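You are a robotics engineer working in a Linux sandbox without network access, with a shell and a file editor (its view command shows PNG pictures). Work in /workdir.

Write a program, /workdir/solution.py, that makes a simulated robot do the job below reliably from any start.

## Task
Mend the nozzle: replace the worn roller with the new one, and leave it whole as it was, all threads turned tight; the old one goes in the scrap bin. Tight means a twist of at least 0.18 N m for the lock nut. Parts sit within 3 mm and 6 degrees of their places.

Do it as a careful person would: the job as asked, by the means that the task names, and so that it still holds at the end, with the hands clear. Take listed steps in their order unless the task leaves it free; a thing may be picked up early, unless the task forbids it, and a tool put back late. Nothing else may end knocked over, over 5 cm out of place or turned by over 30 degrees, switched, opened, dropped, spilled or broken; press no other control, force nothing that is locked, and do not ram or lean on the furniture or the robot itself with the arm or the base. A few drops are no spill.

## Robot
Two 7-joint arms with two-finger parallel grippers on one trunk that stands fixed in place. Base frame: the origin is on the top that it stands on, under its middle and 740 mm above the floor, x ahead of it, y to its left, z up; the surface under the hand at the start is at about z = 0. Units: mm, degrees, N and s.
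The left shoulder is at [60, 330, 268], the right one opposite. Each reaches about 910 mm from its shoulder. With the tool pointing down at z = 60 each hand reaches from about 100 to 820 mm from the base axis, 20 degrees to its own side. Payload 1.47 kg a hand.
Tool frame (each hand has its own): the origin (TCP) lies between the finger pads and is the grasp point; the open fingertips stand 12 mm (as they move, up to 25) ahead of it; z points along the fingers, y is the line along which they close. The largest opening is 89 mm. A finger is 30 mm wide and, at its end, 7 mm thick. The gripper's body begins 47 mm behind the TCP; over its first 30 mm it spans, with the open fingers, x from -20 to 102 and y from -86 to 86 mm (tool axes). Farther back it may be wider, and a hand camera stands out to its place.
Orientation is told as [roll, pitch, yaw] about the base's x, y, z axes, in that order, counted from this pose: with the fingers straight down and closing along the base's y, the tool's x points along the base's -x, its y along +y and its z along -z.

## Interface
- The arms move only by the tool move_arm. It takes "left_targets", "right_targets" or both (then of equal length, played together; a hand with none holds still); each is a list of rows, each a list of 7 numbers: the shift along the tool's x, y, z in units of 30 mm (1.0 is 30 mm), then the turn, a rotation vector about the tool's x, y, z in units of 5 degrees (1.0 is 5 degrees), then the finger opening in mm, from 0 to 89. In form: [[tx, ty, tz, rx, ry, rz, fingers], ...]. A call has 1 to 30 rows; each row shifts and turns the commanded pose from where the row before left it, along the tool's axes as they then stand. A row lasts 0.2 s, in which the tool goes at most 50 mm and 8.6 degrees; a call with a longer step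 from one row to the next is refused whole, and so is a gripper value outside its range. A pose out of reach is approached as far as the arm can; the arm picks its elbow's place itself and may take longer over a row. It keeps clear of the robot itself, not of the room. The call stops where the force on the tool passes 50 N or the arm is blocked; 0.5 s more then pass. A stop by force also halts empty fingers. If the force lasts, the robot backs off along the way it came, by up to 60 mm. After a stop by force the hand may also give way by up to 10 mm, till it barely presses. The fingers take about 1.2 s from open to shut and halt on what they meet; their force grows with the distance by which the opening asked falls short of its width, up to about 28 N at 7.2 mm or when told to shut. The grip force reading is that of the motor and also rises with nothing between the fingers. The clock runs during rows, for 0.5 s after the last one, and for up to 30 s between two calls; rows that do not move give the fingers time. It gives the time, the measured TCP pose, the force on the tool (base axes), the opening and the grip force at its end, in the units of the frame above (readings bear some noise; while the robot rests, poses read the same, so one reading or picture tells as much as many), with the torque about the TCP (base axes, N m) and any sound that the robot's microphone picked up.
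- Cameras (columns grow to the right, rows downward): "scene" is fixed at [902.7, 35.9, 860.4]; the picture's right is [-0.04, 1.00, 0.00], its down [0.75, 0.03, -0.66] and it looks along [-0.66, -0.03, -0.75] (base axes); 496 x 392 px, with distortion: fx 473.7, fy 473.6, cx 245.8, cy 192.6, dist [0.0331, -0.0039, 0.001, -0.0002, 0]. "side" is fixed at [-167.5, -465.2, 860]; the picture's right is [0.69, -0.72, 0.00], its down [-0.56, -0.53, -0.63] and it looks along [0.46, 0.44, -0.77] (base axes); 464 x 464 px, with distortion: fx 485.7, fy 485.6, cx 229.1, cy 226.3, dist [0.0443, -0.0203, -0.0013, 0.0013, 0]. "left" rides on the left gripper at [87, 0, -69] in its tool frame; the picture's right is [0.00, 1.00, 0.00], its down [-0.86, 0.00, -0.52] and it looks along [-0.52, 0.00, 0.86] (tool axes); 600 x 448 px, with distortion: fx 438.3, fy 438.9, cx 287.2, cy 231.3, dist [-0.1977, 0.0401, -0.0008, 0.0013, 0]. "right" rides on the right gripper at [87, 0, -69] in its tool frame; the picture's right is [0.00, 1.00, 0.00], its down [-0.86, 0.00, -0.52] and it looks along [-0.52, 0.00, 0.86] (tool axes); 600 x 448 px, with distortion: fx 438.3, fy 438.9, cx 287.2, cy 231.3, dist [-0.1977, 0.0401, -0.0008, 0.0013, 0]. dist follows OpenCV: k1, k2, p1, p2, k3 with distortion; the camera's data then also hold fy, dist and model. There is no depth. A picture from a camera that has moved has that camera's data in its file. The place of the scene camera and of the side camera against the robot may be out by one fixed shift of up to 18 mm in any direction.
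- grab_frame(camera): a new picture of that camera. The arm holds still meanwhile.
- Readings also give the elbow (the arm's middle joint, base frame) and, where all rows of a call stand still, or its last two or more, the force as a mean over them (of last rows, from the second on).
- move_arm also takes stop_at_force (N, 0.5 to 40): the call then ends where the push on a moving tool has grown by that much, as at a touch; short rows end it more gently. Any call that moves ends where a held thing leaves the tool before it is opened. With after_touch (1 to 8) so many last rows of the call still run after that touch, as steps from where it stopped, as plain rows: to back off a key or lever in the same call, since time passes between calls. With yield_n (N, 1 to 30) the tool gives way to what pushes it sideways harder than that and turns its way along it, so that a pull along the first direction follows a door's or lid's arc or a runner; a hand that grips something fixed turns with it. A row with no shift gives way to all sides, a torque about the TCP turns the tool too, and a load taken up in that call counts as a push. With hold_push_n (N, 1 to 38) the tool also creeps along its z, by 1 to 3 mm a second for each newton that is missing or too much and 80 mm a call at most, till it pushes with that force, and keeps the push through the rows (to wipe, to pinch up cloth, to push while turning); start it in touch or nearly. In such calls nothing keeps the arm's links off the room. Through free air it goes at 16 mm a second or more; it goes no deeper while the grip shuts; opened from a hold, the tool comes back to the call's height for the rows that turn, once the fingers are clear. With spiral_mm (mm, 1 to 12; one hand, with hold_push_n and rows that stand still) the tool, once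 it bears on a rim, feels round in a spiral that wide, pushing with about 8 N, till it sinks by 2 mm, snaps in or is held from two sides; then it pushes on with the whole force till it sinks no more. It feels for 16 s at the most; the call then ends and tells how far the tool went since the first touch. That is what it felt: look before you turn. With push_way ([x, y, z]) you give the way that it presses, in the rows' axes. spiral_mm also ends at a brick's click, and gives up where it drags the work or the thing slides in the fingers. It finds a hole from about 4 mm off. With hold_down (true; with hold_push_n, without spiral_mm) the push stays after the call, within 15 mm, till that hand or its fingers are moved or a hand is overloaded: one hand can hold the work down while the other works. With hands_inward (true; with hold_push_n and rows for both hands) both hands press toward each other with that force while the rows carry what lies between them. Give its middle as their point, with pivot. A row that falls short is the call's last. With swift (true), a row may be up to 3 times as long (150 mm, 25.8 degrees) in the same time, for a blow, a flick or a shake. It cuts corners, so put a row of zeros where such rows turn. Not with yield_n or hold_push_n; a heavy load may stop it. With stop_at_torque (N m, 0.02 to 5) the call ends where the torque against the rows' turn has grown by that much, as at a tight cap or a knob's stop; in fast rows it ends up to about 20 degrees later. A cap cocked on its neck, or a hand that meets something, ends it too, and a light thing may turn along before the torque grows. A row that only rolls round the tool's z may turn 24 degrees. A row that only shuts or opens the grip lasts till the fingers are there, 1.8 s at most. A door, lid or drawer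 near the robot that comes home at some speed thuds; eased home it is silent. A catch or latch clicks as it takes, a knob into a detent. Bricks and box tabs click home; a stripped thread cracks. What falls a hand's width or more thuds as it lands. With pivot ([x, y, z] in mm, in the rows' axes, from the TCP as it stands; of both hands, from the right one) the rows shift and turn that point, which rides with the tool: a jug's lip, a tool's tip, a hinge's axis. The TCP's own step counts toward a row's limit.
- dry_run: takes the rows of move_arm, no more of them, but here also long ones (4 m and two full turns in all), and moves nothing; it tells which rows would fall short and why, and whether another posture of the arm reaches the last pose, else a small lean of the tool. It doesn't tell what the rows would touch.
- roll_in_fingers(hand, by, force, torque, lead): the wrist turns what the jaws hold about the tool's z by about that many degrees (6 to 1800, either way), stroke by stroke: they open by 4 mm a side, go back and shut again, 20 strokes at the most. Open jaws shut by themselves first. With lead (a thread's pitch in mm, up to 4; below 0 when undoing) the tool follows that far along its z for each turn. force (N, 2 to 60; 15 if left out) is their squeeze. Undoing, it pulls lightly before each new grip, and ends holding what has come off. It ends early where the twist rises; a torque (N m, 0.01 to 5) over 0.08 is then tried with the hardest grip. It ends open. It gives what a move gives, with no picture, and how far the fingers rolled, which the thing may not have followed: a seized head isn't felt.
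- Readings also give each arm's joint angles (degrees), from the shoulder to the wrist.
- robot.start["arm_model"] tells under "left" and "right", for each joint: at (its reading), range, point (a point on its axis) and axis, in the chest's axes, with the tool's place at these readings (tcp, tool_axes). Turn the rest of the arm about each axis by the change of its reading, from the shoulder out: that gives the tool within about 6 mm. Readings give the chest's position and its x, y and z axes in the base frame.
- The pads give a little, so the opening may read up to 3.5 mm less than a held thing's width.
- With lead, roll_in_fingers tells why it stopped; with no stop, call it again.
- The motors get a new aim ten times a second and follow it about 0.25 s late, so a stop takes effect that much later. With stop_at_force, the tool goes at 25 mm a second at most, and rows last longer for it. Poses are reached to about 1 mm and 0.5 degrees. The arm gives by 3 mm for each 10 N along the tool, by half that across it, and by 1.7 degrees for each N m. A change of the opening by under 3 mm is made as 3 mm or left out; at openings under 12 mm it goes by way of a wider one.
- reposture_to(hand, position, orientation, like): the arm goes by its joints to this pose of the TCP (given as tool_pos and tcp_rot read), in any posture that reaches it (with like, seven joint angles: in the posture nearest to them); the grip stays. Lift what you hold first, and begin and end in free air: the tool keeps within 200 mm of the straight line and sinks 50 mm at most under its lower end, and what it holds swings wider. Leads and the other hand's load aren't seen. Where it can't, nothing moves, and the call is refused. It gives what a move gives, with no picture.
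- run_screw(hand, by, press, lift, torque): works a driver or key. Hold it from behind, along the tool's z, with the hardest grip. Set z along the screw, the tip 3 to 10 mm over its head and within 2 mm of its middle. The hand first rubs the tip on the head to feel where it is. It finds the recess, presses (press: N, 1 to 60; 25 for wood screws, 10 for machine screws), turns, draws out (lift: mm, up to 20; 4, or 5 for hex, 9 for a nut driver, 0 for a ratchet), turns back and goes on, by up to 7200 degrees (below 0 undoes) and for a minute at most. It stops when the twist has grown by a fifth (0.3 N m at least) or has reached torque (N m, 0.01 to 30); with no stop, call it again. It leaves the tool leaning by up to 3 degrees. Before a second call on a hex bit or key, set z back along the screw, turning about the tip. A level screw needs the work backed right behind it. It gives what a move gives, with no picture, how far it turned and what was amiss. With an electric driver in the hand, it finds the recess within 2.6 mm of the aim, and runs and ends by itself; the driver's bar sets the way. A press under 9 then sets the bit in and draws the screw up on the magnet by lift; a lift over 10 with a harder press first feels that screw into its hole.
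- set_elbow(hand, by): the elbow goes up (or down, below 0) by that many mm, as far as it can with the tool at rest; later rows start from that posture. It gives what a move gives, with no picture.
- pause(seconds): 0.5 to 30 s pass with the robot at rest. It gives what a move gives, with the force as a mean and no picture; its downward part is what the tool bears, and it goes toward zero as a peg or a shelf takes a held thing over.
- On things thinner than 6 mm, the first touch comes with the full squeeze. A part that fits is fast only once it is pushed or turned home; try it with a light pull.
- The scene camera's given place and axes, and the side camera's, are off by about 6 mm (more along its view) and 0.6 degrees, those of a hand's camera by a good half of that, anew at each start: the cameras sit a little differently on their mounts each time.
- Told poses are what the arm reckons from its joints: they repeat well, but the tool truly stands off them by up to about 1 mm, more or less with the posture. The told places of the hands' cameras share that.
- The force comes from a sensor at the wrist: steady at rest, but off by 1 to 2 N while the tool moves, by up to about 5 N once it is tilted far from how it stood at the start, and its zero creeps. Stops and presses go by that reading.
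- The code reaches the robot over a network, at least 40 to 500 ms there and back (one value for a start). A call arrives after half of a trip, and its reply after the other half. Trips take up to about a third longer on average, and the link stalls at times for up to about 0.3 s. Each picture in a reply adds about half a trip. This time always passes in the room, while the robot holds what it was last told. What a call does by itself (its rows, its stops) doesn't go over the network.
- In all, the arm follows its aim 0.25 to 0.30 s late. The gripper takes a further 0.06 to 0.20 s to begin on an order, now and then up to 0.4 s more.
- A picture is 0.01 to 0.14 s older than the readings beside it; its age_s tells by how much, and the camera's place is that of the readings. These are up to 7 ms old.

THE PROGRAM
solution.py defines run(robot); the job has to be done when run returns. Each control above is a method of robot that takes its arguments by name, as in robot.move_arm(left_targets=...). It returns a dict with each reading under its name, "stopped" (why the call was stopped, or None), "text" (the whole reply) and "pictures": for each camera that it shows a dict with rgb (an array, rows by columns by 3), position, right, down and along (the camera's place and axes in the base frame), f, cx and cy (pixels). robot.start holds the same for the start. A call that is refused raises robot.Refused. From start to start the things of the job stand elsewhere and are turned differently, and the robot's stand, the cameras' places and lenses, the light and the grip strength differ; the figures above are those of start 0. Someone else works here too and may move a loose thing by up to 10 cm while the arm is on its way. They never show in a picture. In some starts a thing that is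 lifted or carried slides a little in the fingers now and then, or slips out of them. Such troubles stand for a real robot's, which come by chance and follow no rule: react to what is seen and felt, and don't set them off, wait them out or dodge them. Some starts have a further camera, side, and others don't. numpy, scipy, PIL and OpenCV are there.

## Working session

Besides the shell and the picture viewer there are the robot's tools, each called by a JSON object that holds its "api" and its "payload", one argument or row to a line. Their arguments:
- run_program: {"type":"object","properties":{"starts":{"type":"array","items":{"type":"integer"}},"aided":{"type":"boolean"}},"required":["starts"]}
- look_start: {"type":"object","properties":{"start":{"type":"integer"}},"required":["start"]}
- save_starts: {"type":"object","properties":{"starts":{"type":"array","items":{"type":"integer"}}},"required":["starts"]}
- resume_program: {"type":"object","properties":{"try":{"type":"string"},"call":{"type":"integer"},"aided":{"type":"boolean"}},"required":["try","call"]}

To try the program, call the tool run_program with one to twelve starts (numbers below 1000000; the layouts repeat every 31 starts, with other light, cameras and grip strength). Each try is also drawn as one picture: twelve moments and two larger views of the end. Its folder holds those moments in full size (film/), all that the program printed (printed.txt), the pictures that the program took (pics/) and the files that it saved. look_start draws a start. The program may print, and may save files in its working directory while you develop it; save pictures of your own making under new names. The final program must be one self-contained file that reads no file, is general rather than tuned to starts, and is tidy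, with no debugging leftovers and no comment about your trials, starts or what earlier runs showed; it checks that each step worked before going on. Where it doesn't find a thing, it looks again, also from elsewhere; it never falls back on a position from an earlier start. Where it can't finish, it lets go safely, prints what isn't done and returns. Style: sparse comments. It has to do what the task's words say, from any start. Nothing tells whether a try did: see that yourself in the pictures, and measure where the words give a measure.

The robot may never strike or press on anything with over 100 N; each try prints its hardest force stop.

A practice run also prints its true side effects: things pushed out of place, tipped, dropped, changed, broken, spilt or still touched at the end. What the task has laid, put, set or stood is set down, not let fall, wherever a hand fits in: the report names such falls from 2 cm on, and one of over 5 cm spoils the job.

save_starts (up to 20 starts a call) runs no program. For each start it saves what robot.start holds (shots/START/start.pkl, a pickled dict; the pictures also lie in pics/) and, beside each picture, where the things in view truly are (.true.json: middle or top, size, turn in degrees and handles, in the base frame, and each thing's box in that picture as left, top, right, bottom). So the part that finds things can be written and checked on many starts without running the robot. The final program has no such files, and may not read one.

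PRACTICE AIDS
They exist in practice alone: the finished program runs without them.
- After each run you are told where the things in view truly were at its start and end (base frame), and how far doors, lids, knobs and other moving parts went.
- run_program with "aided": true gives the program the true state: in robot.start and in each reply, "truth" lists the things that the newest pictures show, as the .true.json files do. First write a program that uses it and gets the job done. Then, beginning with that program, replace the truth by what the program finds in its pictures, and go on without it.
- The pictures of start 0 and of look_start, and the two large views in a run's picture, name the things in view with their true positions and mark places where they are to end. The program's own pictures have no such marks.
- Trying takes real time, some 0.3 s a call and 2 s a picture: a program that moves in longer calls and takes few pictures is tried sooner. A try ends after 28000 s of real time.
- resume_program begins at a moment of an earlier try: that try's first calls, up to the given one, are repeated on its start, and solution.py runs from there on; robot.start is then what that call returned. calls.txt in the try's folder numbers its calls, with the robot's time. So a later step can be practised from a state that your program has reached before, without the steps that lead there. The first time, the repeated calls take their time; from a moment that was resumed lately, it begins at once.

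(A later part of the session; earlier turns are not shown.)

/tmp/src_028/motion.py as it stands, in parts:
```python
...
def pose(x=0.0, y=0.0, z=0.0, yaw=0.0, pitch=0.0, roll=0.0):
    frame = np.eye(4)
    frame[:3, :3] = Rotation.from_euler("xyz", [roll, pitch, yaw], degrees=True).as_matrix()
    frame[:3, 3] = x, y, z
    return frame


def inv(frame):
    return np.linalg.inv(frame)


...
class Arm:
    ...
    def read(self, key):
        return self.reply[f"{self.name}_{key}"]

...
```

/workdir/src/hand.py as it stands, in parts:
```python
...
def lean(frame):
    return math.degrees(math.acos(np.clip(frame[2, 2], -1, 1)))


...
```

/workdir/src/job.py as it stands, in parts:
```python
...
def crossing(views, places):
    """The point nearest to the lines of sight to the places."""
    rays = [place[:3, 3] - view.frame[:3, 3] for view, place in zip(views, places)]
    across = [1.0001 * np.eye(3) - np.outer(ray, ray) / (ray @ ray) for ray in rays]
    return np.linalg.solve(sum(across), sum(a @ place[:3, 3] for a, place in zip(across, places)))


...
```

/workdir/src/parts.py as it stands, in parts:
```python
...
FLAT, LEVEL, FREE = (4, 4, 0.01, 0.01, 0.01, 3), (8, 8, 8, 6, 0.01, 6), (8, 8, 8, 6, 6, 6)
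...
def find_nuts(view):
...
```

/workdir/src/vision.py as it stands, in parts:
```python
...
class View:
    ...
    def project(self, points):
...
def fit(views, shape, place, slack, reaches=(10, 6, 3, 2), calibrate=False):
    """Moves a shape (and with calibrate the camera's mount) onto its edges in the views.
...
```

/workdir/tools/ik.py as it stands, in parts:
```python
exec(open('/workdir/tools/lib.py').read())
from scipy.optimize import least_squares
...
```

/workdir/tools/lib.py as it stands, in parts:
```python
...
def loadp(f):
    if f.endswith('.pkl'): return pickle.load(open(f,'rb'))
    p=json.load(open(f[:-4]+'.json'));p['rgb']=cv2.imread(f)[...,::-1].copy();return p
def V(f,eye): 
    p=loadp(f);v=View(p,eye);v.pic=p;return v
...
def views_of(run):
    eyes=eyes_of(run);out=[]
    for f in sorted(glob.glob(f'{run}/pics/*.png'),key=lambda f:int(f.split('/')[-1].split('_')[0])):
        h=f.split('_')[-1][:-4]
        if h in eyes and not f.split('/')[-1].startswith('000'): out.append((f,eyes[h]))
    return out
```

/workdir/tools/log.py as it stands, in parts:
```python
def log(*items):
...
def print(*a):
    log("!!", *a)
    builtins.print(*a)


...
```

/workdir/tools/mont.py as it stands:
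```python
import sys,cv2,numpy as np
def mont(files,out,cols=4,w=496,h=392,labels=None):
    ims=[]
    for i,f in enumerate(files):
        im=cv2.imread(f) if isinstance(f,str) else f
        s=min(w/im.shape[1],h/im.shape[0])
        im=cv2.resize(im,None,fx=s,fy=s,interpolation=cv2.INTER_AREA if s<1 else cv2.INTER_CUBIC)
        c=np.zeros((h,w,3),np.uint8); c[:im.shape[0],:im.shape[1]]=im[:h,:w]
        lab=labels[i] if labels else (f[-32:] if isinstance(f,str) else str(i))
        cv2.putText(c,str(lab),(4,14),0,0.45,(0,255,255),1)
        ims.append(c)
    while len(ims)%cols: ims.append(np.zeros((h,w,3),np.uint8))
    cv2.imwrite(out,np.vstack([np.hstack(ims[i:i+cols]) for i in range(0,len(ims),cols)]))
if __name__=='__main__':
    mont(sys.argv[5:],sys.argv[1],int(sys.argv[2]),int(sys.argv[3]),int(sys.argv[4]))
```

```bash
cd /workdir; cat > tools/show2.sh <<'EOF'
#!/bin/bash
grep -v "^cal\|^elbow\|^pull\|^hover\|^leaflet\|^unwind\|^== " /workdir/runs/$1/log.txt | sed 's/ F [-0-9 .]* T [-0-9 .]* w/ w/; s/lock nut/nut/g; s/stopped in row.*//; s/Setback: //; s/\.0\b//g' | cut -c1-${2:-140}
EOF
chmod +x tools/show2.sh; tools/show2.sh 030_start27 | tail -n +4
```

```text
loc nut <383.1 356.1 12.1 / -0 0 0> 0.98
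pick nut [l t237 p 386.6 359.1 32.3 w35.6] 32.1
TRUE drop 1 {(-11, 91, 48): 45, (2, -75, 46): 0}
loc nut <340 258.8 51 / 111.2 87.3 13.4> 0.66
fetch 90.98 <349.2 257.6 78.9 / 0 -18 172.1> 36 -3.39
pick nut [l t277 p 349.6 255.1 79.5 w36] 78.94
!! the fingers missed the nut.
TRUE after {(-11, 90, 48): 38, (2, -76, 46): 0}
loc nut <339.8 256.8 48.6 / 20.5 -14.3 41.9> 0.85
fetch 0 <347.9 252.1 74.1 / 0 -18 150> 36 -3.09
!! the nut has moved.
TRUE after {(-11, 90, 48): 38, (2, -76, 46): 0}
loc nut <340.7 257 50.8 / 13.9 -15.2 58.3> 0.72
nudge <327.2 280.3 81.8 / 0 0 -150> <340.7 257 81.8 / 0 0 -150> [l t312 p 332.7 269.8 81.7 w0 STOP]
TRUE after {(-11, 89, 48): 39, (2, -76, 46): 0}
loc nut <340.5 256.6 50.1 / 21.6 -26.2 54.3> 1
fetch 33.45 <336.1 256.1 74.4 / 0 20 -173.8> 36 -0.11
pick nut [r t334 p 332.6 255.6 84.8 w35.6] 74.43
!! the fingers can't get at the nut.
TRUE after {(-11, 89, 48): 39, (2, -76, 46): 0}
loc nut <340.3 256.7 49.5 / -0.7 -38.2 96.2> 1
fetch 38.17 <343.3 257 70.5 / 0 0 -174.9> 30 16.47
pick nut [l t366 p 342.4 258 80.4 w29.5] 70.45
!! the fingers can't get at the nut.
TRUE after {(-11, 89, 48): 39, (2, -76, 46): 0}
loc nut <340.9 256.8 51 / 6 -38 83.5> 0.97
nudge <327.4 280.1 82 / 0 0 30> <340.9 256.8 82 / 0 0 30> [l t389 p 333 269.9 81.8 w0 STOP]
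TRUE after {(-11, 89, 48): 40, (2, -76, 46): 0}
loc nut <340.4 256.7 50.1 / 6 -39.3 83.4> 0.95
fetch 39.73 <344.7 256.9 80.2 / 0 20 2.8> 36 -0.92
pick nut [r t415 p 344.3 255.4 81.4 w35.6] 80.23
!! the fingers missed the nut.
TRUE after {(-11, 89, 48): 46, (2, -76, 46): 0}
loc nut <340.2 256.7 49.6 / -4 -44.1 93> 1
fetch 44.26 <330.8 257.2 70.3 / 0 -18 -2.8> 36 20.79
pick nut [r t452 p 326.3 256.4 82.3 w36] 70.28
!! the fingers can't get at the nut.
TRUE after {(-11, 89, 48): 46, (2, -76, 46): 0}
loc nut <340.1 256.7 49.7 / -0.3 -45.9 87.3> 1
nudge <313.1 256.7 80.7 / 0 0 -90> <340.1 256.7 80.7 / 0 0 -90> [l t479 p 325.3 257.1 81.7 w0 STOP]
TRUE after {(-10, 89, 48): 46, (2, -76, 46): 0}
loc nut <340.6 256.4 49.7 / -3 -46.9 87.3> 1
fetch 46.99 <325.2 258.2 64.8 / 0 55 173.2> 30 11.51
heldup [r t496 p 272.9 147.8 158 w29.9] <268.2 264.9 105 / 180 -55 -6.8> (41.1 22.3 46.7 115.9 -68.3 73 129.2)
!! the right hand was held up (out of reach).
TRUE after {(-10, 89, 48): 46, (2, -76, 46): 0}
loc nut <340.8 256.8 49.9 / 0.1 -46.6 83.2> 1
fetch 46.61 <350 255.7 68.9 / -0 -18 173.3> 30 22.65
pick nut [l t525 p 350.8 256.2 73.3 w29.5] 68.94
!! the fingers missed the nut.
TRUE after {(-12, 89, 50): 73, (2, -75, 46): 0}
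!! LOST
loc nut <351.8 94.6 48.2 / 1.3 -0.7 60.1> 0.93
park nut -0.61 [l t692 p 308.8 1 30.7 w25.2 STOP] <308 -4 12.1 / 0 0 -15> 2.7 0.22 (35.7 11.8 16.4 141 -7.6 27.7 134.1)
loc nut <307.4 -4.5 12.2 / -0 -0 0> 0.9
loc nut <307.4 -4.6 12.1 / 0 0 0> 0.89
pick nut [l t729 p 307.4 2.7 33.1 w36.4] 32.09
TRUE drop 2 {(-13, 89, 50): 77, (-6, -37, 46): 0}
loc nut <344.2 132.9 48.7 / -1.1 -0.3 -44.4> 0.92
fetch 0 <340 131.8 74.4 / 0 20 -165> 36 -3.4
pick nut [l t769 p 338.1 130.2 83.7 w36] 74.37
!! the fingers can't get at the nut.
TRUE after {(-12, 89, 50): 75, (-5, -37, 46): 0}
loc nut <345.2 132.7 48.5 / 0.2 -0.9 -165> 0.93
fetch 0 <335.8 132.7 67.6 / 0 -18 0> 36 -0.42
pick nut [l t794 p 331.5 132.4 82.6 w35.6] 67.57
!! the fingers can't get at the nut.
TRUE after {(-12, 89, 50): 75, (-5, -37, 46): 0}
loc nut <345.5 133.2 48 / 1.1 0.3 -30.2> 0.88
nudge <322.1 146.7 82 / 0 0 -120> <345.5 133.2 82 / 0 0 -120> [l t817 p 344.5 133.9 82.7 w0]
TRUE after {(-12, 89, 50): 75, (-5, -37, 46): 0}
loc nut <345.1 132.5 47.8 / -0.4 0.1 -30.2> 0.91
fetch 0 <348 133.3 68.8 / 0 0 -165> 36 7.16
pick nut [l t842 p 347.4 134.4 79.9 w35.6] 68.82
!! the fingers can't get at the nut.
TRUE after {(-12, 89, 50): 75, (-5, -37, 46): 0}
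loc nut <345.1 132.7 49 / -1.2 0.5 -27.1> 0.94
fetch 0 <342.1 132.7 70 / 0 0 0> 36 2.48
pick nut [l t867 p 341.7 132.7 80.1 w36.4] 69.99
!! the fingers can't get at the nut.
TRUE after {(-12, 89, 50): 75, (-5, -37, 46): 0}
loc nut <345.4 133 48 / 0.6 -1.2 0.1> 0.88
nudge <322.1 146.5 82 / 0 0 60> <345.4 133 82 / 0 0 60> [l t886 p 345.4 132.8 83 w0]
TRUE after {(-12, 89, 50): 75, (-5, -37, 46): 0}
loc nut <345.2 133.1 48.6 / 1.1 -0.9 16.2> 0.88
fetch 0 <351.8 139.7 74.1 / 0 -18 -135> 36 -2.61
pick nut [l t911 p 352.7 140.3 77.5 w36.4] 74.08
slip [l t915 p 349.6 142.1 81.4 w0 STOP] 
!! the nut slipped out of the fingers.
TRUE after {(-11, 87, 50): 90, (-10, -34, 46): 0}
loc nut <340.3 136.1 48.9 / -0.1 0.4 -60> 0.96
fetch 0 <335.9 136.1 69.7 / 0 20 180> 36 -2.25
pick nut [l t939 p 331 136.6 82.7 w35.6] 69.7
!! the fingers can't get at the nut.
TRUE after {(-10, 87, 50): 90, (-9, -34, 46): 0}
loc nut <341.5 135.7 49.2 / 1.5 -0 89.4> 0.97
fetch 0 <344.5 135.7 70.2 / 0 0 180> 36 1.58
pick nut [l t963 p 344 135.3 78.9 w35.6] 70.17
!! the fingers can't get at the nut.
TRUE after {(-10, 87, 50): 90, (-9, -34, 46): 0}
loc nut <341.3 135.9 49 / 0.8 0.7 89.9> 0.94
nudge <317.9 149.4 83 / 0 0 -120> <341.3 135.9 83 / 0 0 -120> [l t982 p 340.7 135.9 83.6 w0]
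TRUE after {(-10, 87, 50): 90, (-9, -34, 46): 0}
loc nut <341.2 134.9 49.2 / -13.8 0.3 1.3> 0.88
fetch 0 <326.2 130.8 65.2 / 0 55 -165> 36 -3.62
pick nut [l t1010 p 305.4 124.5 81.3 w35.6] 65.18
!! the fingers can't get at the nut.
TRUE after {(-10, 87, 50): 90, (-9, -34, 46): 0}
!! LOST
```

```bash
cd /workdir; tools/show2.sh 030_start8 | tail -n +4; grep -n "force" runs/030_start15/calls.txt runs/030_start8/calls.txt | head
```

```text
loc nut <384.6 54.6 11.9 / 0 -0 0> 0.94
pick nut [l t213 p 387.8 58.5 32.3 w35.6] 31.85
TRUE drop 1 {(-6, 35, 46): 0, (-0, -77, 46): 0}
loc nut <347.4 -95 48.9 / -0.4 -0.6 -14.9> 0.93
fetch 0 <338.1 -95 67.9 / 0 -18 0> 36 -1.21
pick nut [r t257 p 332.3 -95.8 84.1 w35.6] 67.93
!! the fingers can't get at the nut.
TRUE after {(-6, 35, 46): 0, (-0, -77, 46): 0}
loc nut <347.7 -95.1 48.3 / -0.1 -0.1 -16.8> 0.88
fetch 0 <343.5 -94 69.1 / 0 20 165> 30 3.07
pick nut [r t278 p 338.2 -92.3 84.2 w30.4] 69.1
!! the fingers can't get at the nut.
TRUE after {(-7, 36, 46): 0, (-0, -77, 46): 0}
loc nut <347.1 -93.8 49.2 / 8.7 -4.7 15.6> 0.92
nudge <323.7 -107.3 80.2 / 0 0 -60> <347.1 -93.8 80.2 / 0 0 -60> [r t300 p 347.3 -93.8 80.5 w0]
TRUE after {(-7, 36, 46): 0, (-0, -77, 46): 0}
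loc nut <347.1 -94.3 48.3 / 4.7 -3.2 15.5> 0.88
fetch 0 <344.1 -94.3 69.3 / 0 0 0> 36 6.14
pick nut [r t325 p 344 -94.1 79.4 w35.6] 69.31
!! the fingers can't get at the nut.
TRUE after {(-7, 36, 46): 0, (-0, -77, 46): 0}
loc nut <346.7 -94.7 49.4 / -0.7 -0.1 -0.3> 0.9
fetch 0 <349.6 -95.4 70.4 / 0 0 165> 30 4.36
pick nut [r t348 p 350.8 -96 79 w30.1] 70.42
!! the fingers can't get at the nut.
TRUE after {(-7, 36, 46): 0, (-0, -77, 46): 0}
loc nut <346.9 -94.4 49.3 / 0.8 -0.5 75.4> 0.9
nudge <323.6 -107.9 80.3 / 0 0 120> <346.9 -94.4 80.3 / 0 0 120> [r t364 p 347.5 -94.3 81.7 w0]
TRUE after {(-7, 36, 46): 0, (-0, -77, 46): 0}
loc nut <346.5 -94.2 48.2 / -2.2 0.4 -90> 0.94
fetch 0 <331.6 -90.2 72.2 / 0 55 165> 36 -6.2
pick nut [r t387 p 318.7 -85.8 81.4 w35.6] 72.17
!! the fingers can't get at the nut.
TRUE after {(-7, 36, 46): 0, (-0, -77, 46): 0}
loc nut <346.7 -94.2 48.6 / 0.1 0.2 60.1> 0.97
fetch 0 <354.8 -89.6 74.1 / 0 -18 -150> 36 -2.3
pick nut [r t410 p 355.8 -90.1 78.5 w36.3] 74.09
!! the fingers missed the nut.
TRUE after {(-13, 31, 46): 0, (-0, -77, 46): 0}
loc nut <340.5 -98.7 49.5 / -0.2 -0.7 -59.8> 0.97
nudge <327 -122.1 80.5 / 0 0 -30> <340.5 -98.7 80.5 / 0 0 -30> [r t431 p 341.2 -98.6 80.7 w0]
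TRUE after {(-13, 31, 46): 0, (-0, -77, 46): 0}
loc nut <340.7 -99 48.8 / -0.2 -1.2 -59.7> 0.87
fetch 0 <344.9 -100.1 74.5 / 0 20 -15> 36 -0.04
pick nut [r t454 p 346.9 -100.8 82.1 w35.6] 74.5
!! the fingers missed the nut.
TRUE after {(-13, 31, 46): 0, (-0, -76, 46): 0}
loc nut <342.2 -99.8 47.2 / 1.9 -16.3 -15.5> 0.85
fetch 0 <351.5 -99.8 72.7 / 0 -18 180> 36 2.87
pick nut [r t480 p 350.9 -97.1 83.1 w36.3] 72.65
!! the fingers can't get at the nut.
TRUE after {(-13, 31, 46): 0, (-0, -76, 46): 0}
!! LOST
loc nut <352.8 -206.4 48.9 / 1 -0.9 58.3> 0.97
park nut -0.31 [r t613 p 353 -315.3 30.8 w25.1 STOP] <352 -320 12.1 / 0 0 -15> 2.9 0.1 (-13.9 -7.5 18.3 164.8 6.5 22.3 -76.7)
loc nut <352.2 -320.1 12.1 / -0 -0 0> 0.88
loc nut <352.4 -320 12.1 / -0 -0 0> 0.88
pick nut [r t633 p 352.8 -315.5 32.8 w36] 32.14
TRUE drop 2 {(-13, 31, 46): 0, (-0, -50, 46): 0}
loc nut <352.4 -180.4 48.4 / 0.2 0.6 0.4> 0.92
fetch 0 <348.6 -178.2 69.2 / 0 20 150> 36 -4.65
pick nut [r t668 p 345.2 -174.7 82.2 w35.6] 69.2
!! the fingers can't get at the nut.
TRUE after {(-13, 31, 46): 0, (-1, -49, 46): 0}
loc nut <352.1 -179.3 48.7 / 0.9 -0.3 60> 0.96
fetch 0 <360.2 -174.6 67.8 / 0 -18 -150> 36 -3.06
pick nut [r t690 p 363.4 -173.7 82.8 w36] 67.75
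!! the fingers can't get at the nut.
TRUE after {(-13, 31, 46): 0, (-1, -49, 46): 0}
loc nut <351.9 -179.3 48.8 / -1.4 0.2 0.3> 0.94
nudge <324.9 -179.3 82.8 / 0 0 -90> <351.9 -179.3 82.8 / 0 0 -90> [r t707 p 351.8 -179.5 84.4 w0]
TRUE after {(-13, 31, 46): 0, (-1, -49, 46): 0}
loc nut <351.6 -179.4 49.8 / -0.7 -0.7 0.5> 0.9
fetch 0 <354.5 -178.7 70.8 / 0 0 -165> 36 -1.68
pick nut [r t729 p 355.9 -180.8 74.4 w36] 70.8
park nut 0.59 [r t746 p 354.5 -321.2 37.2 w25.1 STOP] <352 -320 12.1 / 0 0 150> 3.73 0.1 (-29.5 -9.9 34.4 164.1 13.5 24.8 22)
TRUE after {(-13, 31, 46): 0, (-2, -189, 9): 0}
loc nut <350.6 -319.3 12.1 / 0 0 0> 0.97
pick nut [r t766 p 350.6 -314.7 32 w35.6] 32.1
TRUE drop 3 {(-13, 31, 46): 0, (-11, -96, 48): 44}
loc nut <343.5 -226.1 47.4 / 159.8 -20.3 -119.1> 0.78
fetch 151.68 <348 -225 79.7 / -0 -18 -165.8> 36 -4.03
pick nut [r t799 p 348.9 -225.6 80.1 w36] 79.67
!! the fingers missed the nut.
TRUE after {(-11, 30, 46): 0, (-9, -96, 47): 43}
loc nut <345.5 -226.1 49.4 / 173.6 -32.3 -166> 0.85
fetch 147.09 <340.9 -226.3 78.6 / 0 -18 2.1> 36 0.2
!! the nut has moved.
TRUE after {(-11, 30, 46): 0, (-9, -96, 47): 43}
loc nut <345.2 -226.2 49.6 / 179.9 -34.1 -178> 0.87
nudge <345.2 -199.2 70.6 / 0 0 180> <345.2 -226.2 70.6 / 0 0 180> [r t840 p 345.3 -199.8 72.5 w0 STOP]
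TRUE after {(-11, 30, 46): 0, (-9, -96, 47): 43}
loc nut <345.8 -226.1 49.4 / 155.1 -17.7 -126.5> 0.85
fetch 149.79 <350.4 -226.3 78.9 / 0 -18 176.8> 36 -3.28
pick nut [r t860 p 351 -226.2 81.8 w36] 78.93
!! the fingers missed the nut.
TRUE after {(-12, 31, 46): 0, (-9, -96, 47): 43}
loc nut <345.4 -225.2 48.9 / 178.6 -33.4 176.9> 0.83
fetch 146.53 <347 -225.4 80.7 / 0 20 -5.7> 36 -4.88
pick nut [r t884 p 347.9 -225.9 81.4 w36.3] 80.73
!! the fingers missed the nut.
TRUE after {(-12, 31, 46): 0, (-8, -92, 48): 46}
loc nut <346.5 -222 49.1 / -175.5 -37.3 174> 0.54
loc nut <346 -221.7 49.4 / -171.4 -33.2 174.4> 0.74
nudge <346 -248.7 77.4 / 0 0 180> <346 -221.7 77.4 / 0 0 180> [r t907 p 346.1 -237.1 79.6 w0 STOP]
TRUE after {(-12, 34, 46): 0, (-8, -89, 48): 46}
loc nut <346.4 -219.4 49 / -172.7 -34.4 174.3> 0.86
fetch 144.94 <349.4 -219 76.8 / 0 0 -172.9> 36 -4.67
pick nut [r t926 p 349.5 -219.5 78.1 w36] 76.77
slip [r t930 p 351.8 -219 86.2 w0 STOP] 
!! the nut slipped out of the fingers.
TRUE after {(-11, 33, 46): 0, (-6, -92, 47): 45}
loc nut <347.5 -224.4 51.5 / -6.9 57 -92.9> 0.94
fetch 57.29 <356.8 -223.5 78.6 / 0 -18 -174.6> 36 -2.78
pick nut [r t953 p 358.7 -222.5 78.3 w36] 78.55
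!! the fingers missed the nut.
TRUE after {(-11, 31, 46): 0, (-8, -94, 47): 45}
loc nut <345 -226.2 49.4 / -8.6 39.9 -90.7> 1
fetch 40.61 <347 -235.4 79.3 / 0 -18 102.5> 30 1.69
pick nut [r t976 p 347.9 -235.6 80 w30.1] 79.32
!! the fingers missed the nut.
TRUE after {(-12, 32, 46): 0, (-1, -90, 47): 43}
loc nut <353.8 -220.4 49.2 / 12.8 -40.4 100.2> 0.96
nudge <326.8 -220.4 80.2 / 0 0 -90> <353.8 -220.4 80.2 / 0 0 -90> [r t1001 p 353 -219.7 82.5 w0]
TRUE after {(-11, 31, 46): 0, (13, -91, 48): 47}
loc nut <367.3 -222.3 49.9 / 25.5 -40.4 100.1> 1
fetch 46.59 <373.8 -215.5 74.6 / 0 -18 -133.5> 36 -5.95
pick nut [r t1022 p 374.8 -216.4 73.7 w35.6] 74.56
!! the fingers missed the nut.
TRUE after {(-12, 32, 46): 0, (12, -90, 48): 47}
!! LOST
```

```bash
cd /workdir; for r in runs/02[0-6]_* runs/029_*; do [ -f $r/log.txt ] && grep -B2 -A4 "slipped" $r/log.txt | grep -v "^pull\|^hover\|^elbow\|^unseen\|^--" | sed 's/ F [-0-9 .]* T [-0-9 .]* w/ w/; s/lock nut/nut/g; s/stopped in row.*//; s/Setback: //' | cut -c1-90 | grep -v "^==" | sed "s|^|${r:5} |" | grep -i "slip\|loc\|pick"; done | head -70; for r in runs/02[7-8]_* runs/030_*; do grep -h -B1 "^slip" $r/log.txt | cut -c1-100; done | head -30
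```

```text
023_start1 pick sole plate [l t382 p 350.9 19.6 65.4 w18.5] 64.78
023_start1 !! the sole plate slipped out of the fingers.
023_start1 loc sole plate <350 19.5 0.4 / 0.2 -0 0.3> 1
023_start1 pick sole plate [l t401 p 349.4 19.5 65.4 w18.5] 64.85
023_start13 pick sole plate [r t433 p 350.9 -28.3 64.8 w17.6] 64.81
023_start13 !! the sole plate slipped out of the fingers.
023_start13 loc sole plate <201.7 -31.5 -33.6 / -0 -0 -0> 1
023_start13 loc scrap bin <265 294.3 -2 / -0.1 0 -0> 0.93
023_start23 pick sole plate [l t370 p 352.2 18.5 65.2 w18.4] 65.21
023_start23 !! the sole plate slipped out of the fingers.
023_start23 loc sole plate <351.3 19.6 0.8 / 0.1 0 0.2> 1
023_start23 pick sole plate [l t390 p 351.1 19.7 66.1 w17.6] 65.35
023_start5 !! the worn roller slipped out of the fingers.
023_start5 loc scrap bin <265.5 397 -2.4 / 0 -0 -0.1> 0.93
026_start13 slip [r t568 p 226.6 -508.3 81.5 w2.8 STOP] 
026_start13 !! the new roller slipped out of the fingers.
026_start13 loc new roller <199.8 -506.7 19.8 / 0.6 -0 88.7> 0.78
026_start3 pick nut [r t638 p 380.6 58.5 32.1 w36.1] 31.81
026_start3 slip [r t645 p 369.8 -42.9 107.7 w0.0 STOP] 
026_start3 !! the nut slipped out of the fingers.
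026_start4 slip [l t515 p 283.2 68.7 89.2 w2.3 STOP] 
026_start4 !! the worn roller slipped out of the fingers.
026_start4 loc scrap bin <265.4 394.8 -2.6 / 0.3 0 -0.1> 0.98
026_start4 loc worn roller <283.1 69.5 36.2 / 0.3 0 -0> 0.85
026_start4 pick sole plate [l t674 p 205.2 71.7 36 w17.7 STOP] 34.79
026_start4 slip [l t679 p 205.8 71.8 91.3 w0.0 STOP] 
026_start4 !! the sole plate slipped out of the fingers.
026_start4 loc sole plate <206.8 71.8 -29.6 / 0 -0 -0.3> 1
026_start4 pick sole plate [l t703 p 206.5 71.8 36.1 w17.7 STOP] 34.94
026_start4 pick nut [l t974 p 380.8 259 32.1 w35.9] 31.47
026_start4 slip [l t979 p 381.8 259 89.9 w0.0 STOP] 
026_start4 !! the nut slipped out of the fingers.
026_start4 loc nut <349.5 269.1 5 / -176.6 -2.3 153.7> 0.85
026_start4 pick nut [l t994 p 354.4 271.6 94.6 w35.6 STOP] 26.5
026_start5 pick sole plate [l t544 p 205.3 91.9 36 w17.9 STOP] 34.52
026_start5 slip [l t547 p 205.1 92.5 60.5 w0.0 STOP] 
026_start5 !! the sole plate slipped out of the fingers.
026_start5 loc sole plate <204.2 93.8 -29.3 / 0 -0 0.1> 1
026_start5 pick sole plate [l t569 p 203.9 93.1 35.9 w17.9] 35.23
026_start9 pick sole plate [l t663 p 201.7 68 31.5 w17.9] 30.66
026_start9 slip [l t668 p 201.1 68.7 99.5 w0.0 STOP] 
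026_start9 !! the sole plate slipped out of the fingers.
026_start9 loc sole plate <199.8 67.3 -34.1 / -0.2 -0 -0.2> 1
026_start9 pick sole plate [l t691 p 199.4 67.7 30.4 w18.2] 30.35
026_start9 pick nut [r t739 p 308.3 -95.5 32.8 w35.7] 31.67
026_start9 slip [r t743 p 308.8 -95.6 85.2 w0.0 STOP] 
026_start9 !! the nut slipped out of the fingers.
026_start9 loc nut <307.8 -101.3 11.8 / -1.4 1.1 59.6> 0.89
026_start9 pick nut [r t762 p 307.8 -96.4 32.5 w36.1] 31.81
029_start3 pick sole plate [r t390 p 352.6 -130.3 65.6 w17.6] 65.02
029_start3 slip [r t396 p 340 -237.9 108.3 w0.0 STOP] 
029_start3 !! the sole plate slipped out of the fingers.
029_start3 loc sole plate <348.3 -190.2 18.6 / -0.4 -0 12.2> 1
029_start3 slip [r t531 p 153.2 -109.4 79.7 w0.0 STOP] 
029_start3 !! the new roller slipped out of the fingers.
029_start3 loc new roller <138.5 -137.7 19.6 / -0.6 0 -11.6> 0.81
029_start3 pick new roller [r t548 p 142 -107.9 35.2 w51.7] 35.11
pick lock nut [l t296 p 408.1 56.4 29.9 F -0 0 0 T -0.01 -0.03 0 w36.1] 29.27
slip [l t305 p 388.4 322.3 57.4 F 0 0 0 T -0.03 -0.02 -0.01 w0.0 STOP] stopped in row 20 (left hand)
--
pick lock nut [l t455 p 392 359.3 32.9 F -0 0 -0 T -0.05 -0.03 0 w36.3] 32.51
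slip [l t462 p 386.6 305.4 109.7 F -0 0 -0 T -0.05 -0.04 -0.01 w0.0 STOP] stopped in row 5 (left han
pick lock nut [r t317 p 431 -177.9 33.5 F -0 0 0 T -0.06 -0.02 0 w35.6] 33.66
slip [r t326 p 382.6 -207.7 101.9 F -0 0 0 T -0.08 -0.03 0 w0.0 STOP] stopped in row 5 (right hand):
pick lock nut [l t362 p 408.9 206.6 32.8 F 0 0 0 T -0.08 0.01 0.01 w36.0] 31.75
slip [l t379 p 408 234 62.4 F 0 0 -1 T -0.12 0.02 0 w0.0 STOP] stopped in row 16 (left hand): the he
pick lock nut [r t412 p 340.9 -223 34.3 F -0 0 -0 T -0.05 -0.05 0 w35.6] 33.66
slip [r t422 p 330.6 -269.9 111.5 F 0 0 0 T 0 0.02 0.01 w0.0 STOP] stopped in row 4 (right hand): th
pick lock nut [l t473 p 368.6 76.2 69.9 F 0 0 0 T -0.05 0.04 0.02 w35.7] 70.49
slip [l t492 p 178.2 -159.2 100.2 F 1 1 -0 T -0.06 0.1 0.09 w0.0 STOP] stopped in row 1 (left hand):
--
pick lock nut [l t858 p 400.9 136.3 33.7 F -0 1 0 T -0.11 -0.01 -0.04 w36.0] 32.86
slip [l t864 p 401.1 136 108.5 F -0 0 0 T -0.07 -0.03 -0.03 w0.0 STOP] stopped in row 16 (left hand)
--
pick lock nut [l t1059 p 413.3 216.3 32.3 F 0 0 -0 T -0.05 0.03 0 w35.7] 31.65
slip [l t1069 p 410.7 211.9 111.3 F -0 0 0 T -0.03 -0.02 -0.02 w0.0 STOP] stopped in row 3 (left han
pick lock nut [l t280 p 359.3 20.5 76.1 F 0 -0 1 T 0.03 -0.02 -0.02 w36.0] 75.04
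slip [l t296 p 392 455.8 117 F 0 -0 -0 T 0.07 0.05 0 w0.0 STOP] stopped in row 4 (left hand): the he
--
pick lock nut [l t822 p 403.2 472.4 31.5 F 1 -0 -0 T 0.07 0.13 -0.03 w36.0] 31.59
slip [l t836 p 408.2 462.6 110.6 F -0 -0 -0 T 0.02 0.01 0 w0.0 STOP] stopped in row 17 (left hand): 
pick lock nut [l t911 p 352.7 140.3 77.5 F -0 1 0 T -0.13 -0.08 0.05 w36.4] 74.08
slip [l t915 p 349.6 142.1 81.4 F -1 1 3 T -0.06 -0.1 0.05 w0.0 STOP] stopped in row 3 (left hand): 
pick lock nut [r t926 p 349.5 -219.5 78.1 F -0 0 2 T -0.01 0.02 -0.01 w36.0] 76.77
slip [r t930 p 351.8 -219 86.2 F 1 2 9 T 0.09 0.06 0 w0.0 STOP] stopped in row 2 (right hand): the f
```

```bash
cd /workdir; for s in 5 13 15 0; do echo "=== $s"; tools/show2.sh 030_start$s 110 | grep "TRUE drop\|nudge\|!!\|heldup\|fetch" | cut -c1-100; done | head -120; grep -i "stop" runs/030_start15/calls.txt | head -3
```

```text
=== 5
TRUE drop 1 {(-8, 43, 46): 0, (-0, -76, 46): 0}
fetch 0 <339.7 113.3 69.3 / 0 20 180> 30 -1.23
TRUE drop 2 {(-9, 57, 47): 43, (-0, -76, 46): 0}
fetch 90.69 <340.3 122.1 67.6 / 0 20 -163.1> 36 -1.12
!! the nut has moved.
fetch 154.5 <347 128 73.8 / 0 -18 -146> 30 1.4
!! the nut has moved.
nudge <320.5 137.8 80.9 / 0 0 -120> <343.8 124.3 80.9 / 0 0 -120> [l t345 p 343.7 124.3 83.3 w0]
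fetch 94.6 <357 108 69.6 / 0 -18 102.4> 30 0.09
fetch 148.96 <327.1 -253.8 31.7 / 0 -18 51.2> 36 -11.58
!! the nut has moved.
TRUE drop 3 {(3, 88, 50): 90, (-0, -76, 46): 0}
fetch 88.96 <362.8 151.3 70.8 / 0 -18 116.7> 36 -4.28
fetch 46.18 <331.5 -184 31.9 / 0 -18 87.2> 36 -14.92
TRUE drop 4 {(7, 34, 46): 0, (1, -75, 46): 0}
fetch 0 <362.2 106 70.1 / 0 0 -135> 36 -2.3
TRUE drop 5 {(-12, 14, 60): 40, (1, -75, 46): 0}
fetch 25.3 <335.5 84 82.5 / 0 0 4.7> 36 -4.85
TRUE drop 6 {(106, 57, 10): 43, (1, -75, 46): 0}
=== 13
TRUE drop 1 {(-3, 50, 50): 90, (0, -77, 46): 0}
fetch 89.83 <361.2 20.2 75 / 0 -18 -178.9> 36 -5.45
!! the nut slipped out of the fingers.
fetch 180 <363.5 411.4 26.5 / 0 0 180> 36 -10.82
fetch 180 <382.7 472.6 29.3 / 0 -18 -15> 36 -14.47
fetch 92.07 <377.6 481.7 31.7 / 0 -18 -57.9> 36 -14.48
fetch 88.99 <340.5 502.6 31.6 / 0 -18 119.4> 36 -14.71
TRUE drop 2 {(78, 173, 10): 43, (0, -77, 46): 0}
fetch 103.29 <427.6 143.8 34.4 / 0 0 42.1> 36 -11.31
!! the nut has moved.
fetch 93.04 <427.6 145.9 33.8 / 0 -0 -7.2> 36 -10.76
!! the nut has moved.
nudge <407.4 158.6 32.4 / 0 0 60> <430.8 145.1 32.4 / 0 0 60> [l t636 p 409.7 157 34.7 w0 STOP]
fetch 91.27 <427.6 136.2 31.7 / -0 -18 66.8> 36 -4.19
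!! the nut has moved.
fetch 94.17 <429.4 140.7 33.6 / 0 20 -112> 36 -2.28
fetch 87.75 <406.4 167.1 31.8 / -0 -18 -81.1> 36 -11.16
fetch 90.49 <403.7 471.7 31.6 / 0 -18 -66.1> 36 -14.28
!! the nut slipped out of the fingers.
fetch 180 <355.5 486.7 29.3 / 0 -18 -60> 36 -14.66
fetch 90.75 <392.1 460.9 31.6 / 0 -18 -90> 36 -14.43
fetch 90.08 <371.3 499.7 31.6 / 0 -18 119.5> 36 -14.45
TRUE drop 3 {(-6, 45, 46): 0, (0, -77, 46): 0}
fetch 0 <340.9 15 69.6 / 0 20 180> 30 -0.84
TRUE drop 4 {(2, 44, 46): 0, (0, -77, 46): 0}
fetch 0 <358.1 14.1 69.3 / 0 20 0> 36 -1.75
TRUE drop 5 {(-13, 93, 47): 45, (0, -77, 46): 0}
fetch 27.94 <350.8 63.6 79.2 / 0 -18 179.8> 36 -2.66
!! the fingers missed the nut.
fetch 37 <344.2 63 75.9 / 0 0 177.8> 36 -2.97
TRUE drop 6 {(3, 38, 50): 90, (0, -77, 46): 0}
=== 15
!! the fingers missed the nut.
TRUE drop 1 {(-2, 92, 46): 0, (-0, -76, 46): 0}
fetch 0 <355 152.2 74.6 / 0 -18 120> 36 -3.17
TRUE drop 2 {(4, 95, 46): 0, (-0, -76, 46): 0}
fetch 0 <358 158.5 70.4 / -0 20 -75> 30 -1.07
TRUE drop 3 {(-18, 1, 57): 3, (-0, -76, 46): 0}
fetch 0 <331.6 70.1 81.6 / 0 0 -15> 36 -3.86
TRUE drop 4 {(-19, 17, 61): 50, (-0, -76, 46): 0}
fetch 0 <333.1 86.3 83.7 / 0 0 -15> 36 -6.08
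fetch 148.38 <363.1 -127.8 31.8 / -0 -18 55.1> 36 -12.51
!! the nut has moved.
fetch 147.57 <368.3 -120.2 31.9 / 0 -18 -127.7> 36 -14.27
TRUE drop 5 {(-11, 62, 46): 180, (-0, -76, 46): 0}
fetch 180 <336.3 130.6 69.9 / 0 -18 0> 36 -3.76
!! the fingers missed the nut.
fetch 180 <351.8 129.1 66.3 / 0 -18 180> 36 -1.09
!! the fingers missed the nut.
nudge <346.4 156.6 67.6 / 0 0 180> <346.4 129.6 67.6 / 0 0 180> [l t746 p 347 153.7 68.7 w0 STOP]
fetch 180 <343.5 129.9 63.8 / 0 0 0> 36 -2.31
!! the fingers missed the nut.
fetch 180 <349.5 130.5 63.6 / 0 0 -165> 36 -2.23
fetch 180 <363.9 -123.1 29.3 / 0 -18 75> 36 -14.32
fetch 91.46 <365.4 -214.1 31.7 / 0 -18 -90.7> 36 -14.73
TRUE drop 6 {(-15, 15, 57): 3, (-0, -76, 46): 0}
=== 0
TRUE drop 1 {(5, 46, 50): 90, (1, -76, 46): 0}
fetch 90.63 <360.1 72 69.7 / 0 -18 -121.7> 36 -2.06
fetch 90.76 <359.3 -173.2 31.6 / 0 -18 59> 36 -14.62
TRUE drop 2 {(5, 52, 46): 0, (1, -76, 46): 0}
fetch 0 <359.8 70.3 69.5 / 0 0 135> 36 -4.79
TRUE drop 3 {(14, 59, 46): 180, (1, -76, 46): 0}
fetch 180 <369.4 76 70.5 / 0 -18 135> 36 -6.92
!! the nut slipped out of the fingers.
fetch 180 <137.2 -154 29.3 / 0 -18 -75> 36 -16.08
fetch 92.27 <162.5 -524 31.8 / 0 -18 62.4> 36 -15.81
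TRUE drop 4 {}
fetch 180 <456.9 76.5 26.5 / 0 0 0> 36 -6.82
fetch 180 <407.7 212.9 29.3 / 0 -18 -90> 36 -14.33
fetch 91.25 <415.2 390.3 31.7 / 0 -18 -91.6> 36 -14.4
TRUE drop 5 {(52, 114, 11): 44, (1, -76, 46): 0}
fetch 0 <400.9 135.8 32.9 / 0 20 180> 36 -4.76
!! the nut slipped out of the fingers.
fetch 105.74 <443.8 34.7 32.6 / 0 -18 11.4> 36 -1.77
!! the nut has moved.
fetch 95.21 <451.5 35.7 33.9 / -0 -0 15.3> 30 1.42
!! the nut has moved.
nudge <456.4 10.1 35.1 / 0 0 0> <456.4 37.1 35.1 / 0 0 0> [l t948 p 455.8 13.1 35.9 w0 STOP]
fetch 74.58 <449 35.1 32.6 / 0 -18 15.5> 30 34.99
!! the nut has moved.
fetch 88.94 <453 36.2 33.6 / -0 0 17.1> 30 21.22
fetch 88.85 <412.9 216.8 31.7 / 0 -18 -120.4> 36 -14.29
!! the nut slipped out of the fingers.
fetch 86.7 <399.6 199.1 31.8 / 0 -18 -136.3> 36 -11.08
!! the nut has moved.
fetch 89.69 <390.7 191.5 33.5 / 0 0 40.9> 36 -7.99
!! the nut has moved.
nudge <407.1 169.5 35 / 0 0 -150> <393.6 192.9 35 / 0 0 -150> [l t1119 p 404.6 176.2 38.9 w0 STOP]
fetch 88.18 <390.5 195.9 33.7 / 0 0 -55.5> 36 -13.1
!! the nut has moved.
!! LOST
```

```bash
cd /workdir; ls runs/030_start0/pics/*.png | wc -l; grep -c grab runs/030_start0/calls.txt; ls runs/030_start0/pics/*.png | sed 's/.*pics.//; s/.png//; s/_left/l/; s/_right/r/; s/_scene/S/' | tr '\n' ' '; cat runs/030_start0/pics/$(ls runs/030_start0/pics | grep json | tail -3 | head -1) | head -c 900; tools/show2.sh 030_start0 | tail -22
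```

```text
126
122
000l 000r 000S 000_side 006r 011l 013l 016l 018l 021l 023l 025l 029r 032r 034r 036r 039r 043l 045l 048l 130l 132l 134l 137l 140l 149S 151l 153l 158l 170S 174r 176r 181r 195S 198r 200r 203r 212S 215l 217l 221l 233S 236l 238l 242l 251S 253l 255l 258l 270S 274r 277r 282r 296S 299r 302r 306r 318S 321r 324r 327r 337S 340l 342l 345l 351l 365S 368l 370l 375l 387S 390l 392l 396l 408S 411l 413l 416l 424S 426l 428l 432l 438S 440l 442l 444l 449l 451S 453l 455l 457l 463l 465S 469l 471l 473l 481S 485l 487l 489l 494l 496S 498l 503l 506l 511l 524S 527l 529l 533l 540S 542l 544l 548l 550S 552l 554l 558l 560S 562l 564l 571S 574l 576l 581l 583S {"position": [394.4, 301.0, 277.9], "right": [1.0, -0.0006, -0.0019], "down": [0.0003, -0.9214, 0.3887], "along": [-0.0019, -0.3886, -0.9214], "f": 438.3, "cx": 287.2, "cy": 231.3, "fy": 438.9, "dist": [-0.1977, 0.0401, -0.0008, 0.0013, 0], "model": "radial", "age_s": 0.031}loc nut <408.2 208.7 10.6 / 1.9 88.9 61.5> 0.91
fetch 88.85 <412.9 216.8 31.7 / 0 -18 -120.4> 36 -14.29
pick nut [l t1059 p 413.3 216.3 32.3 w35.7] 31.65
slip [l t1069 p 410.7 211.9 111.3 w0 STOP] 
!! the nut slipped out of the fingers.
TRUE after {(43, 174, 10): 43, (1, -76, 46): 0}
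loc nut <392.8 192.7 11.7 / -0.9 86.7 -137.2> 0.79
fetch 86.7 <399.6 199.1 31.8 / 0 -18 -136.3> 36 -11.08
!! the nut has moved.
TRUE after {(43, 174, 10): 43, (1, -76, 46): 0}
loc nut <393 193.4 12 / -9.1 -89.7 50> 0.81
fetch 89.69 <390.7 191.5 33.5 / 0 0 40.9> 36 -7.99
!! the nut has moved.
TRUE after {(43, 174, 10): 43, (1, -76, 46): 0}
loc nut <393.6 192.9 14 / 147.1 -1.2 122.7> 0.86
nudge <407.1 169.5 35 / 0 0 -150> <393.6 192.9 35 / 0 0 -150> [l t1119 p 404.6 176.2 38.9 w0 STOP]
TRUE after {(43, 175, 10): 43, (1, -76, 46): 0}
loc nut <392.2 193.5 11.4 / -1.4 88.2 -146.9> 0.77
fetch 88.18 <390.5 195.9 33.7 / 0 0 -55.5> 36 -13.1
!! the nut has moved.
TRUE after {(43, 175, 10): 43, (1, -76, 46): 0}
!! LOST
```

```bash
cd /workdir; cat > /tmp/t5.py <<'EOF'
exec(open('/workdir/tools/lib.py').read())
import time
from multiprocessing import Pool
def pairs(run):
    vs=views_of(run); out=[]
    num=lambda f:int(f.split('/')[-1].split('_')[0])
    for (f,e),(g,e2) in zip(vs,vs[1:]):
        if e is e2 and num(f)>125 and num(g)-num(f)<=3 and loadp(f)['position'][2]>230 and loadp(g)['position'][2]>230: out.append((f,g,e))
    return out
def many(views,place):
    turns=[(0,0),(0,180)]+list(itertools.product(range(0,360,45),(44,90,136)))
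    return sorted((fit(views,nut_shape,pose(*place[:3,3],y,s),FREE) for y,s in turns),key=lambda f:-f[1])
def work(a):
    f,g,e=a; views=[V(f,e),V(g,e)]
    A,B=find_nuts(views[0]),find_nuts(views[1]); out=[]
    for p in A:
        for q in B:
            c=crossing(views,[p,q])
            d=np.linalg.norm(views[0].project([c])-views[0].project([p[:3,3]]))
            if d>6 or not 0<c[2]<70: continue
            old=max((fit(views,nut_shape,pose(*(c-x[:3,3]))@x,FREE) for x in (p,q)),key=lambda f:f[1])
            if lean(old[0])<6 and old[1]>0.85: continue
            t=time.time(); m=many(views,pose(*c)); t=time.time()-t
            alt=next((x for x in m if lean(inv(x[0])@m[0][0])>30),m[-1])
            out.append(f"{f[5:-4].replace('/pics','').replace('start','')[:-4]} z{m[0][0][2,3]:.0f} old {lean(old[0]):.0f} {old[1]:.2f} new {lean(m[0][0]):.0f} {m[0][1]:.2f} alt {lean(alt[0]):.0f} {alt[1]:.2f} d{lean(inv(old[0])@m[0][0]):.0f} t{t:.1f}")
    return out
if __name__=='__main__':
    jobs=[p for r in sorted(glob.glob('runs/030_*')) for p in pairs(r)]
    with Pool(4) as P: res=[l for o in P.map(work,jobs) for l in o]
    print(len(jobs),len(res))
    for l in res:
        if int(l.split(' d')[-1].split()[0])>12: print(l)
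EOF
nproc; time python3 /tmp/t5.py
```

```text
2
161 114
030_0/342_ z11 old 3 0.80 new 177 0.81 alt 3 0.78 d180 t1.6
030_0/426_ z13 old 156 0.81 new 45 1.00 alt 147 0.76 d153 t1.3
030_0/453_ z14 old 75 0.68 new 48 0.64 alt 90 0.51 d29 t1.5
030_0/469_ z15 old 72 0.73 new 47 0.62 alt 89 0.57 d26 t1.5
030_0/487_ z8 old 85 0.62 new 50 0.50 alt 92 0.50 d37 t1.7
030_0/542_ z14 old 86 0.80 new 44 1.00 alt 93 0.79 d43 t1.2
030_0/552_ z14 old 89 0.82 new 42 1.00 alt 91 0.80 d47 t1.3
030_0/562_ z15 old 147 0.86 new 43 1.00 alt 144 0.83 d169 t1.0
030_0/574_ z14 old 88 0.78 new 44 1.00 alt 92 0.73 d44 t1.3
030_13/272_ z13 old 103 0.75 new 44 1.00 alt 96 0.72 d68 t1.2
030_13/287_ z13 old 93 0.85 new 44 1.00 alt 93 0.82 d49 t1.7
030_13/305_ z13 old 90 0.74 new 43 1.00 alt 94 0.68 d48 t0.9
030_13/323_ z12 old 90 0.75 new 42 0.99 alt 93 0.68 d48 t1.5
030_13/338_ z13 old 90 0.77 new 42 1.00 alt 94 0.67 d47 t1.5
030_13/388_ z12 old 90 0.76 new 43 1.00 alt 92 0.67 d48 t1.0
030_13/556_ z50 old 28 0.68 new 46 0.99 alt 143 0.75 d18 t1.7
030_13/570_ z50 old 149 0.77 new 46 0.97 alt 143 0.81 d162 t1.7
030_15/197_ z49 old 13 0.88 new 1 0.88 alt 135 0.76 d13 t1.3
030_15/276_ z63 old 30 0.69 new 48 1.00 alt 141 0.84 d19 t1.1
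030_15/297_r z13 old 148 0.88 new 43 1.00 alt 139 0.78 d167 t1.3
030_15/310_r z13 old 149 0.89 new 44 1.00 alt 143 0.78 d167 t1.9
030_15/362_ z45 old 8 0.92 new 166 0.93 alt 0 0.90 d175 t0.7
030_15/398_ z46 old 11 0.92 new 167 0.91 alt 2 0.89 d174 t1.6
030_27/153_ z50 old 91 0.68 new 46 0.99 alt 90 0.67 d45 t1.3
030_27/168_ z49 old 24 0.83 new 39 1.00 alt 163 0.79 d15 t0.9
030_27/176_ z50 old 20 0.72 new 40 1.00 alt 146 0.70 d20 t1.9
030_27/189_ z50 old 19 0.72 new 40 1.00 alt 138 0.67 d22 t2.1
030_27/204_ z49 old 159 0.83 new 40 1.00 alt 165 0.72 d156 t1.3
030_27/229_ z50 old 152 0.74 new 42 0.95 alt 144 0.78 d162 t2.3
030_27/244_ z49 old 151 0.79 new 45 1.00 alt 143 0.76 d163 t1.4
030_27/257_ z49 old 7 0.66 new 46 1.00 alt 142 0.74 d52 t1.6
030_27/270_ z49 old 95 0.79 new 47 1.00 alt 92 0.79 d49 t1.5
030_27/280_ z49 old 152 0.74 new 46 1.00 alt 141 0.72 d160 t1.3
030_27/453_ z48 old 17 0.88 new 2 0.87 alt 136 0.78 d15 t1.6
030_5/188_ z48 old 86 0.61 new 0 1.00 alt 137 0.71 d86 t1.1
030_5/188_ z50 old 91 0.75 new 43 0.99 alt 89 0.71 d48 t0.9
030_5/198_ z51 old 154 0.74 new 44 1.00 alt 145 0.69 d158 t1.7
030_5/206_ z51 old 98 0.73 new 44 1.00 alt 92 0.72 d54 t1.4
030_5/218_ z51 old 95 0.77 new 48 0.98 alt 90 0.65 d47 t1.5
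030_5/243_r z12 old 149 0.87 new 43 1.00 alt 143 0.80 d168 t1.7
030_5/256_r z13 old 147 0.87 new 44 1.00 alt 145 0.88 d169 t1.8
030_5/297_r z13 old 87 0.78 new 46 1.00 alt 91 0.81 d42 t0.6
030_5/337_ z50 old 161 0.67 new 1 0.85 alt 134 0.75 d160 t1.2
030_5/379_ z63 old 158 0.65 new 42 1.00 alt 87 0.66 d155 t1.4
030_5/381_ z63 old 27 0.76 new 41 1.00 alt 90 0.68 d14 t1.4
030_8/145_r z55 old 113 0.68 new 46 0.55 alt 126 0.54 d158 t1.3
030_8/158_r z48 old 164 0.74 new 0 0.88 alt 135 0.81 d164 t1.4
030_8/184_r z48 old 162 0.76 new 1 0.89 alt 134 0.78 d162 t1.3
030_8/274_r z47 old 17 0.85 new 2 0.84 alt 136 0.80 d16 t1.4
030_8/446_r z50 old 152 0.75 new 45 0.98 alt 144 0.81 d163 t0.6
030_8/459_r z49 old 22 0.72 new 44 0.98 alt 92 0.78 d22 t0.7
030_8/469_r z49 old 156 0.77 new 45 0.99 alt 143 0.80 d159 t0.7
030_8/481_r z49 old 28 0.77 new 44 0.99 alt 141 0.75 d16 t0.6
030_8/494_r z49 old 153 0.78 new 44 0.99 alt 141 0.77 d163 t0.7
030_8/496_r z49 old 15 0.52 new 43 0.97 alt 132 0.63 d33 t0.6
030_8/506_r z49 old 90 0.61 new 45 0.93 alt 92 0.61 d135 t1.1
030_8/508_r z50 old 107 0.63 new 46 1.00 alt 138 0.68 d65 t0.7
030_8/520_r z49 old 151 0.75 new 46 0.99 alt 142 0.78 d162 t0.5
030_8/559_r z49 old 21 0.67 new 44 0.98 alt 140 0.73 d24 t0.7
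030_8/571_r z50 old 97 0.79 new 47 1.00 alt 91 0.78 d51 t0.6
real	1m41.920s
user	3m10.005s
sys	0m0.943s
```

```bash
cd /workdir; grep -n "STOP" runs/030_start15/log.txt runs/030_start8/log.txt | grep -v "park\|pull" | cut -c1-230; grep -n "pick" runs/030_start15/log.txt | cut -c1-130 | tail -12; ls runs/030_start15; cat runs/030_start15/printed.txt | head
```

```text
runs/030_start15/log.txt:97:nudge <346.4 156.6 67.6 / 0 0 180> <346.4 129.6 67.6 / 0 0 180> [l t746 p 347 153.7 68.7 F -0 2 0 T 0 -0.09 0.02 w0.0 STOP]
runs/030_start8/log.txt:128:nudge <345.2 -199.2 70.6 / 0 0 180> <345.2 -226.2 70.6 / 0 0 180> [r t840 p 345.3 -199.8 72.5 F 0 0 0 T 0.01 0.02 0.02 w0.0 STOP]
runs/030_start8/log.txt:144:nudge <346 -248.7 77.4 / 0 0 180> <346 -221.7 77.4 / 0 0 180> [r t907 p 346.1 -237.1 79.6 F 0 0 -0 T 0.01 -0.01 0 w0.0 STOP]
runs/030_start8/log.txt:150:slip [r t930 p 351.8 -219 86.2 F 1 2 9 T 0.09 0.06 0 w0.0 STOP] stopped in row 2 (right hand): the force on the tool passed its limit at 50 N (the readings are from after the stop); the commanded pose i
48:pick lock nut [l t431 p 332.2 70.3 81.8 F -1 -0 0 T 0.01 -0.1 -0.01 w36.0] 81.62
54:pick lock nut [l t486 p 305.2 -99.9 30.9 F -1 0 0 T 0 -0.11 0.01 w36.4] 32.05
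61:pick lock nut [l t527 p 332.9 86.4 84.9 F -0 0 0 T -0.01 -0.07 0 w35.5] 83.74
74:pick lock nut [r t605 p 368.4 -119.4 31.8 F -1 0 0 T 0.01 -0.08 0.02 w35.5] 31.94
79:pick lock nut [l t652 p 362.3 -120.4 32.2 F -0 0 0 T -0.05 -0.09 0.01 w36.4] 32.12
87:pick lock nut [l t695 p 338.3 131.3 71.4 F 1 0 0 T 0 0.07 0.01 w35.5] 69.94
93:pick lock nut [l t720 p 351.1 129.8 64.8 F -1 0 1 T -0.01 -0.18 0.02 w35.5] 66.32
102:pick lock nut [l t769 p 343.3 130.1 63.2 F -0 -0 0 T 0.01 -0.1 0.02 w36.4] 63.81
108:pick lock nut [l t800 p 348.9 130.4 63.8 F -0 0 0 T -0.03 -0.08 0.02 w36.0] 63.61
114:pick lock nut [r t853 p 363.3 -123.8 30.2 F -1 0 1 T -0.1 -0.09 -0.05 w36.0] 29.27
120:pick lock nut [r t904 p 365.7 -214.5 33 F -1 -0 1 T 0.11 -0.1 0.03 w36.4] 31.68
125:pick lock nut [r t944 p 368.6 -224.6 33 F -1 0 1 T -0.02 -0.13 -0.01 w36.0] 32.06
calls.txt
film
film.png
log.txt
pics
printed.txt
solution.py
state_126.pkl
state_162.pkl
state_197.pkl
state_234.pkl
state_304.pkl
state_429.pkl
state_99.pkl
Setback: the fingers missed the lock nut.
Setback: the lock nut has moved.
Setback: the fingers missed the lock nut.
Setback: the fingers missed the lock nut.
Setback: the fingers missed the lock nut.
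```

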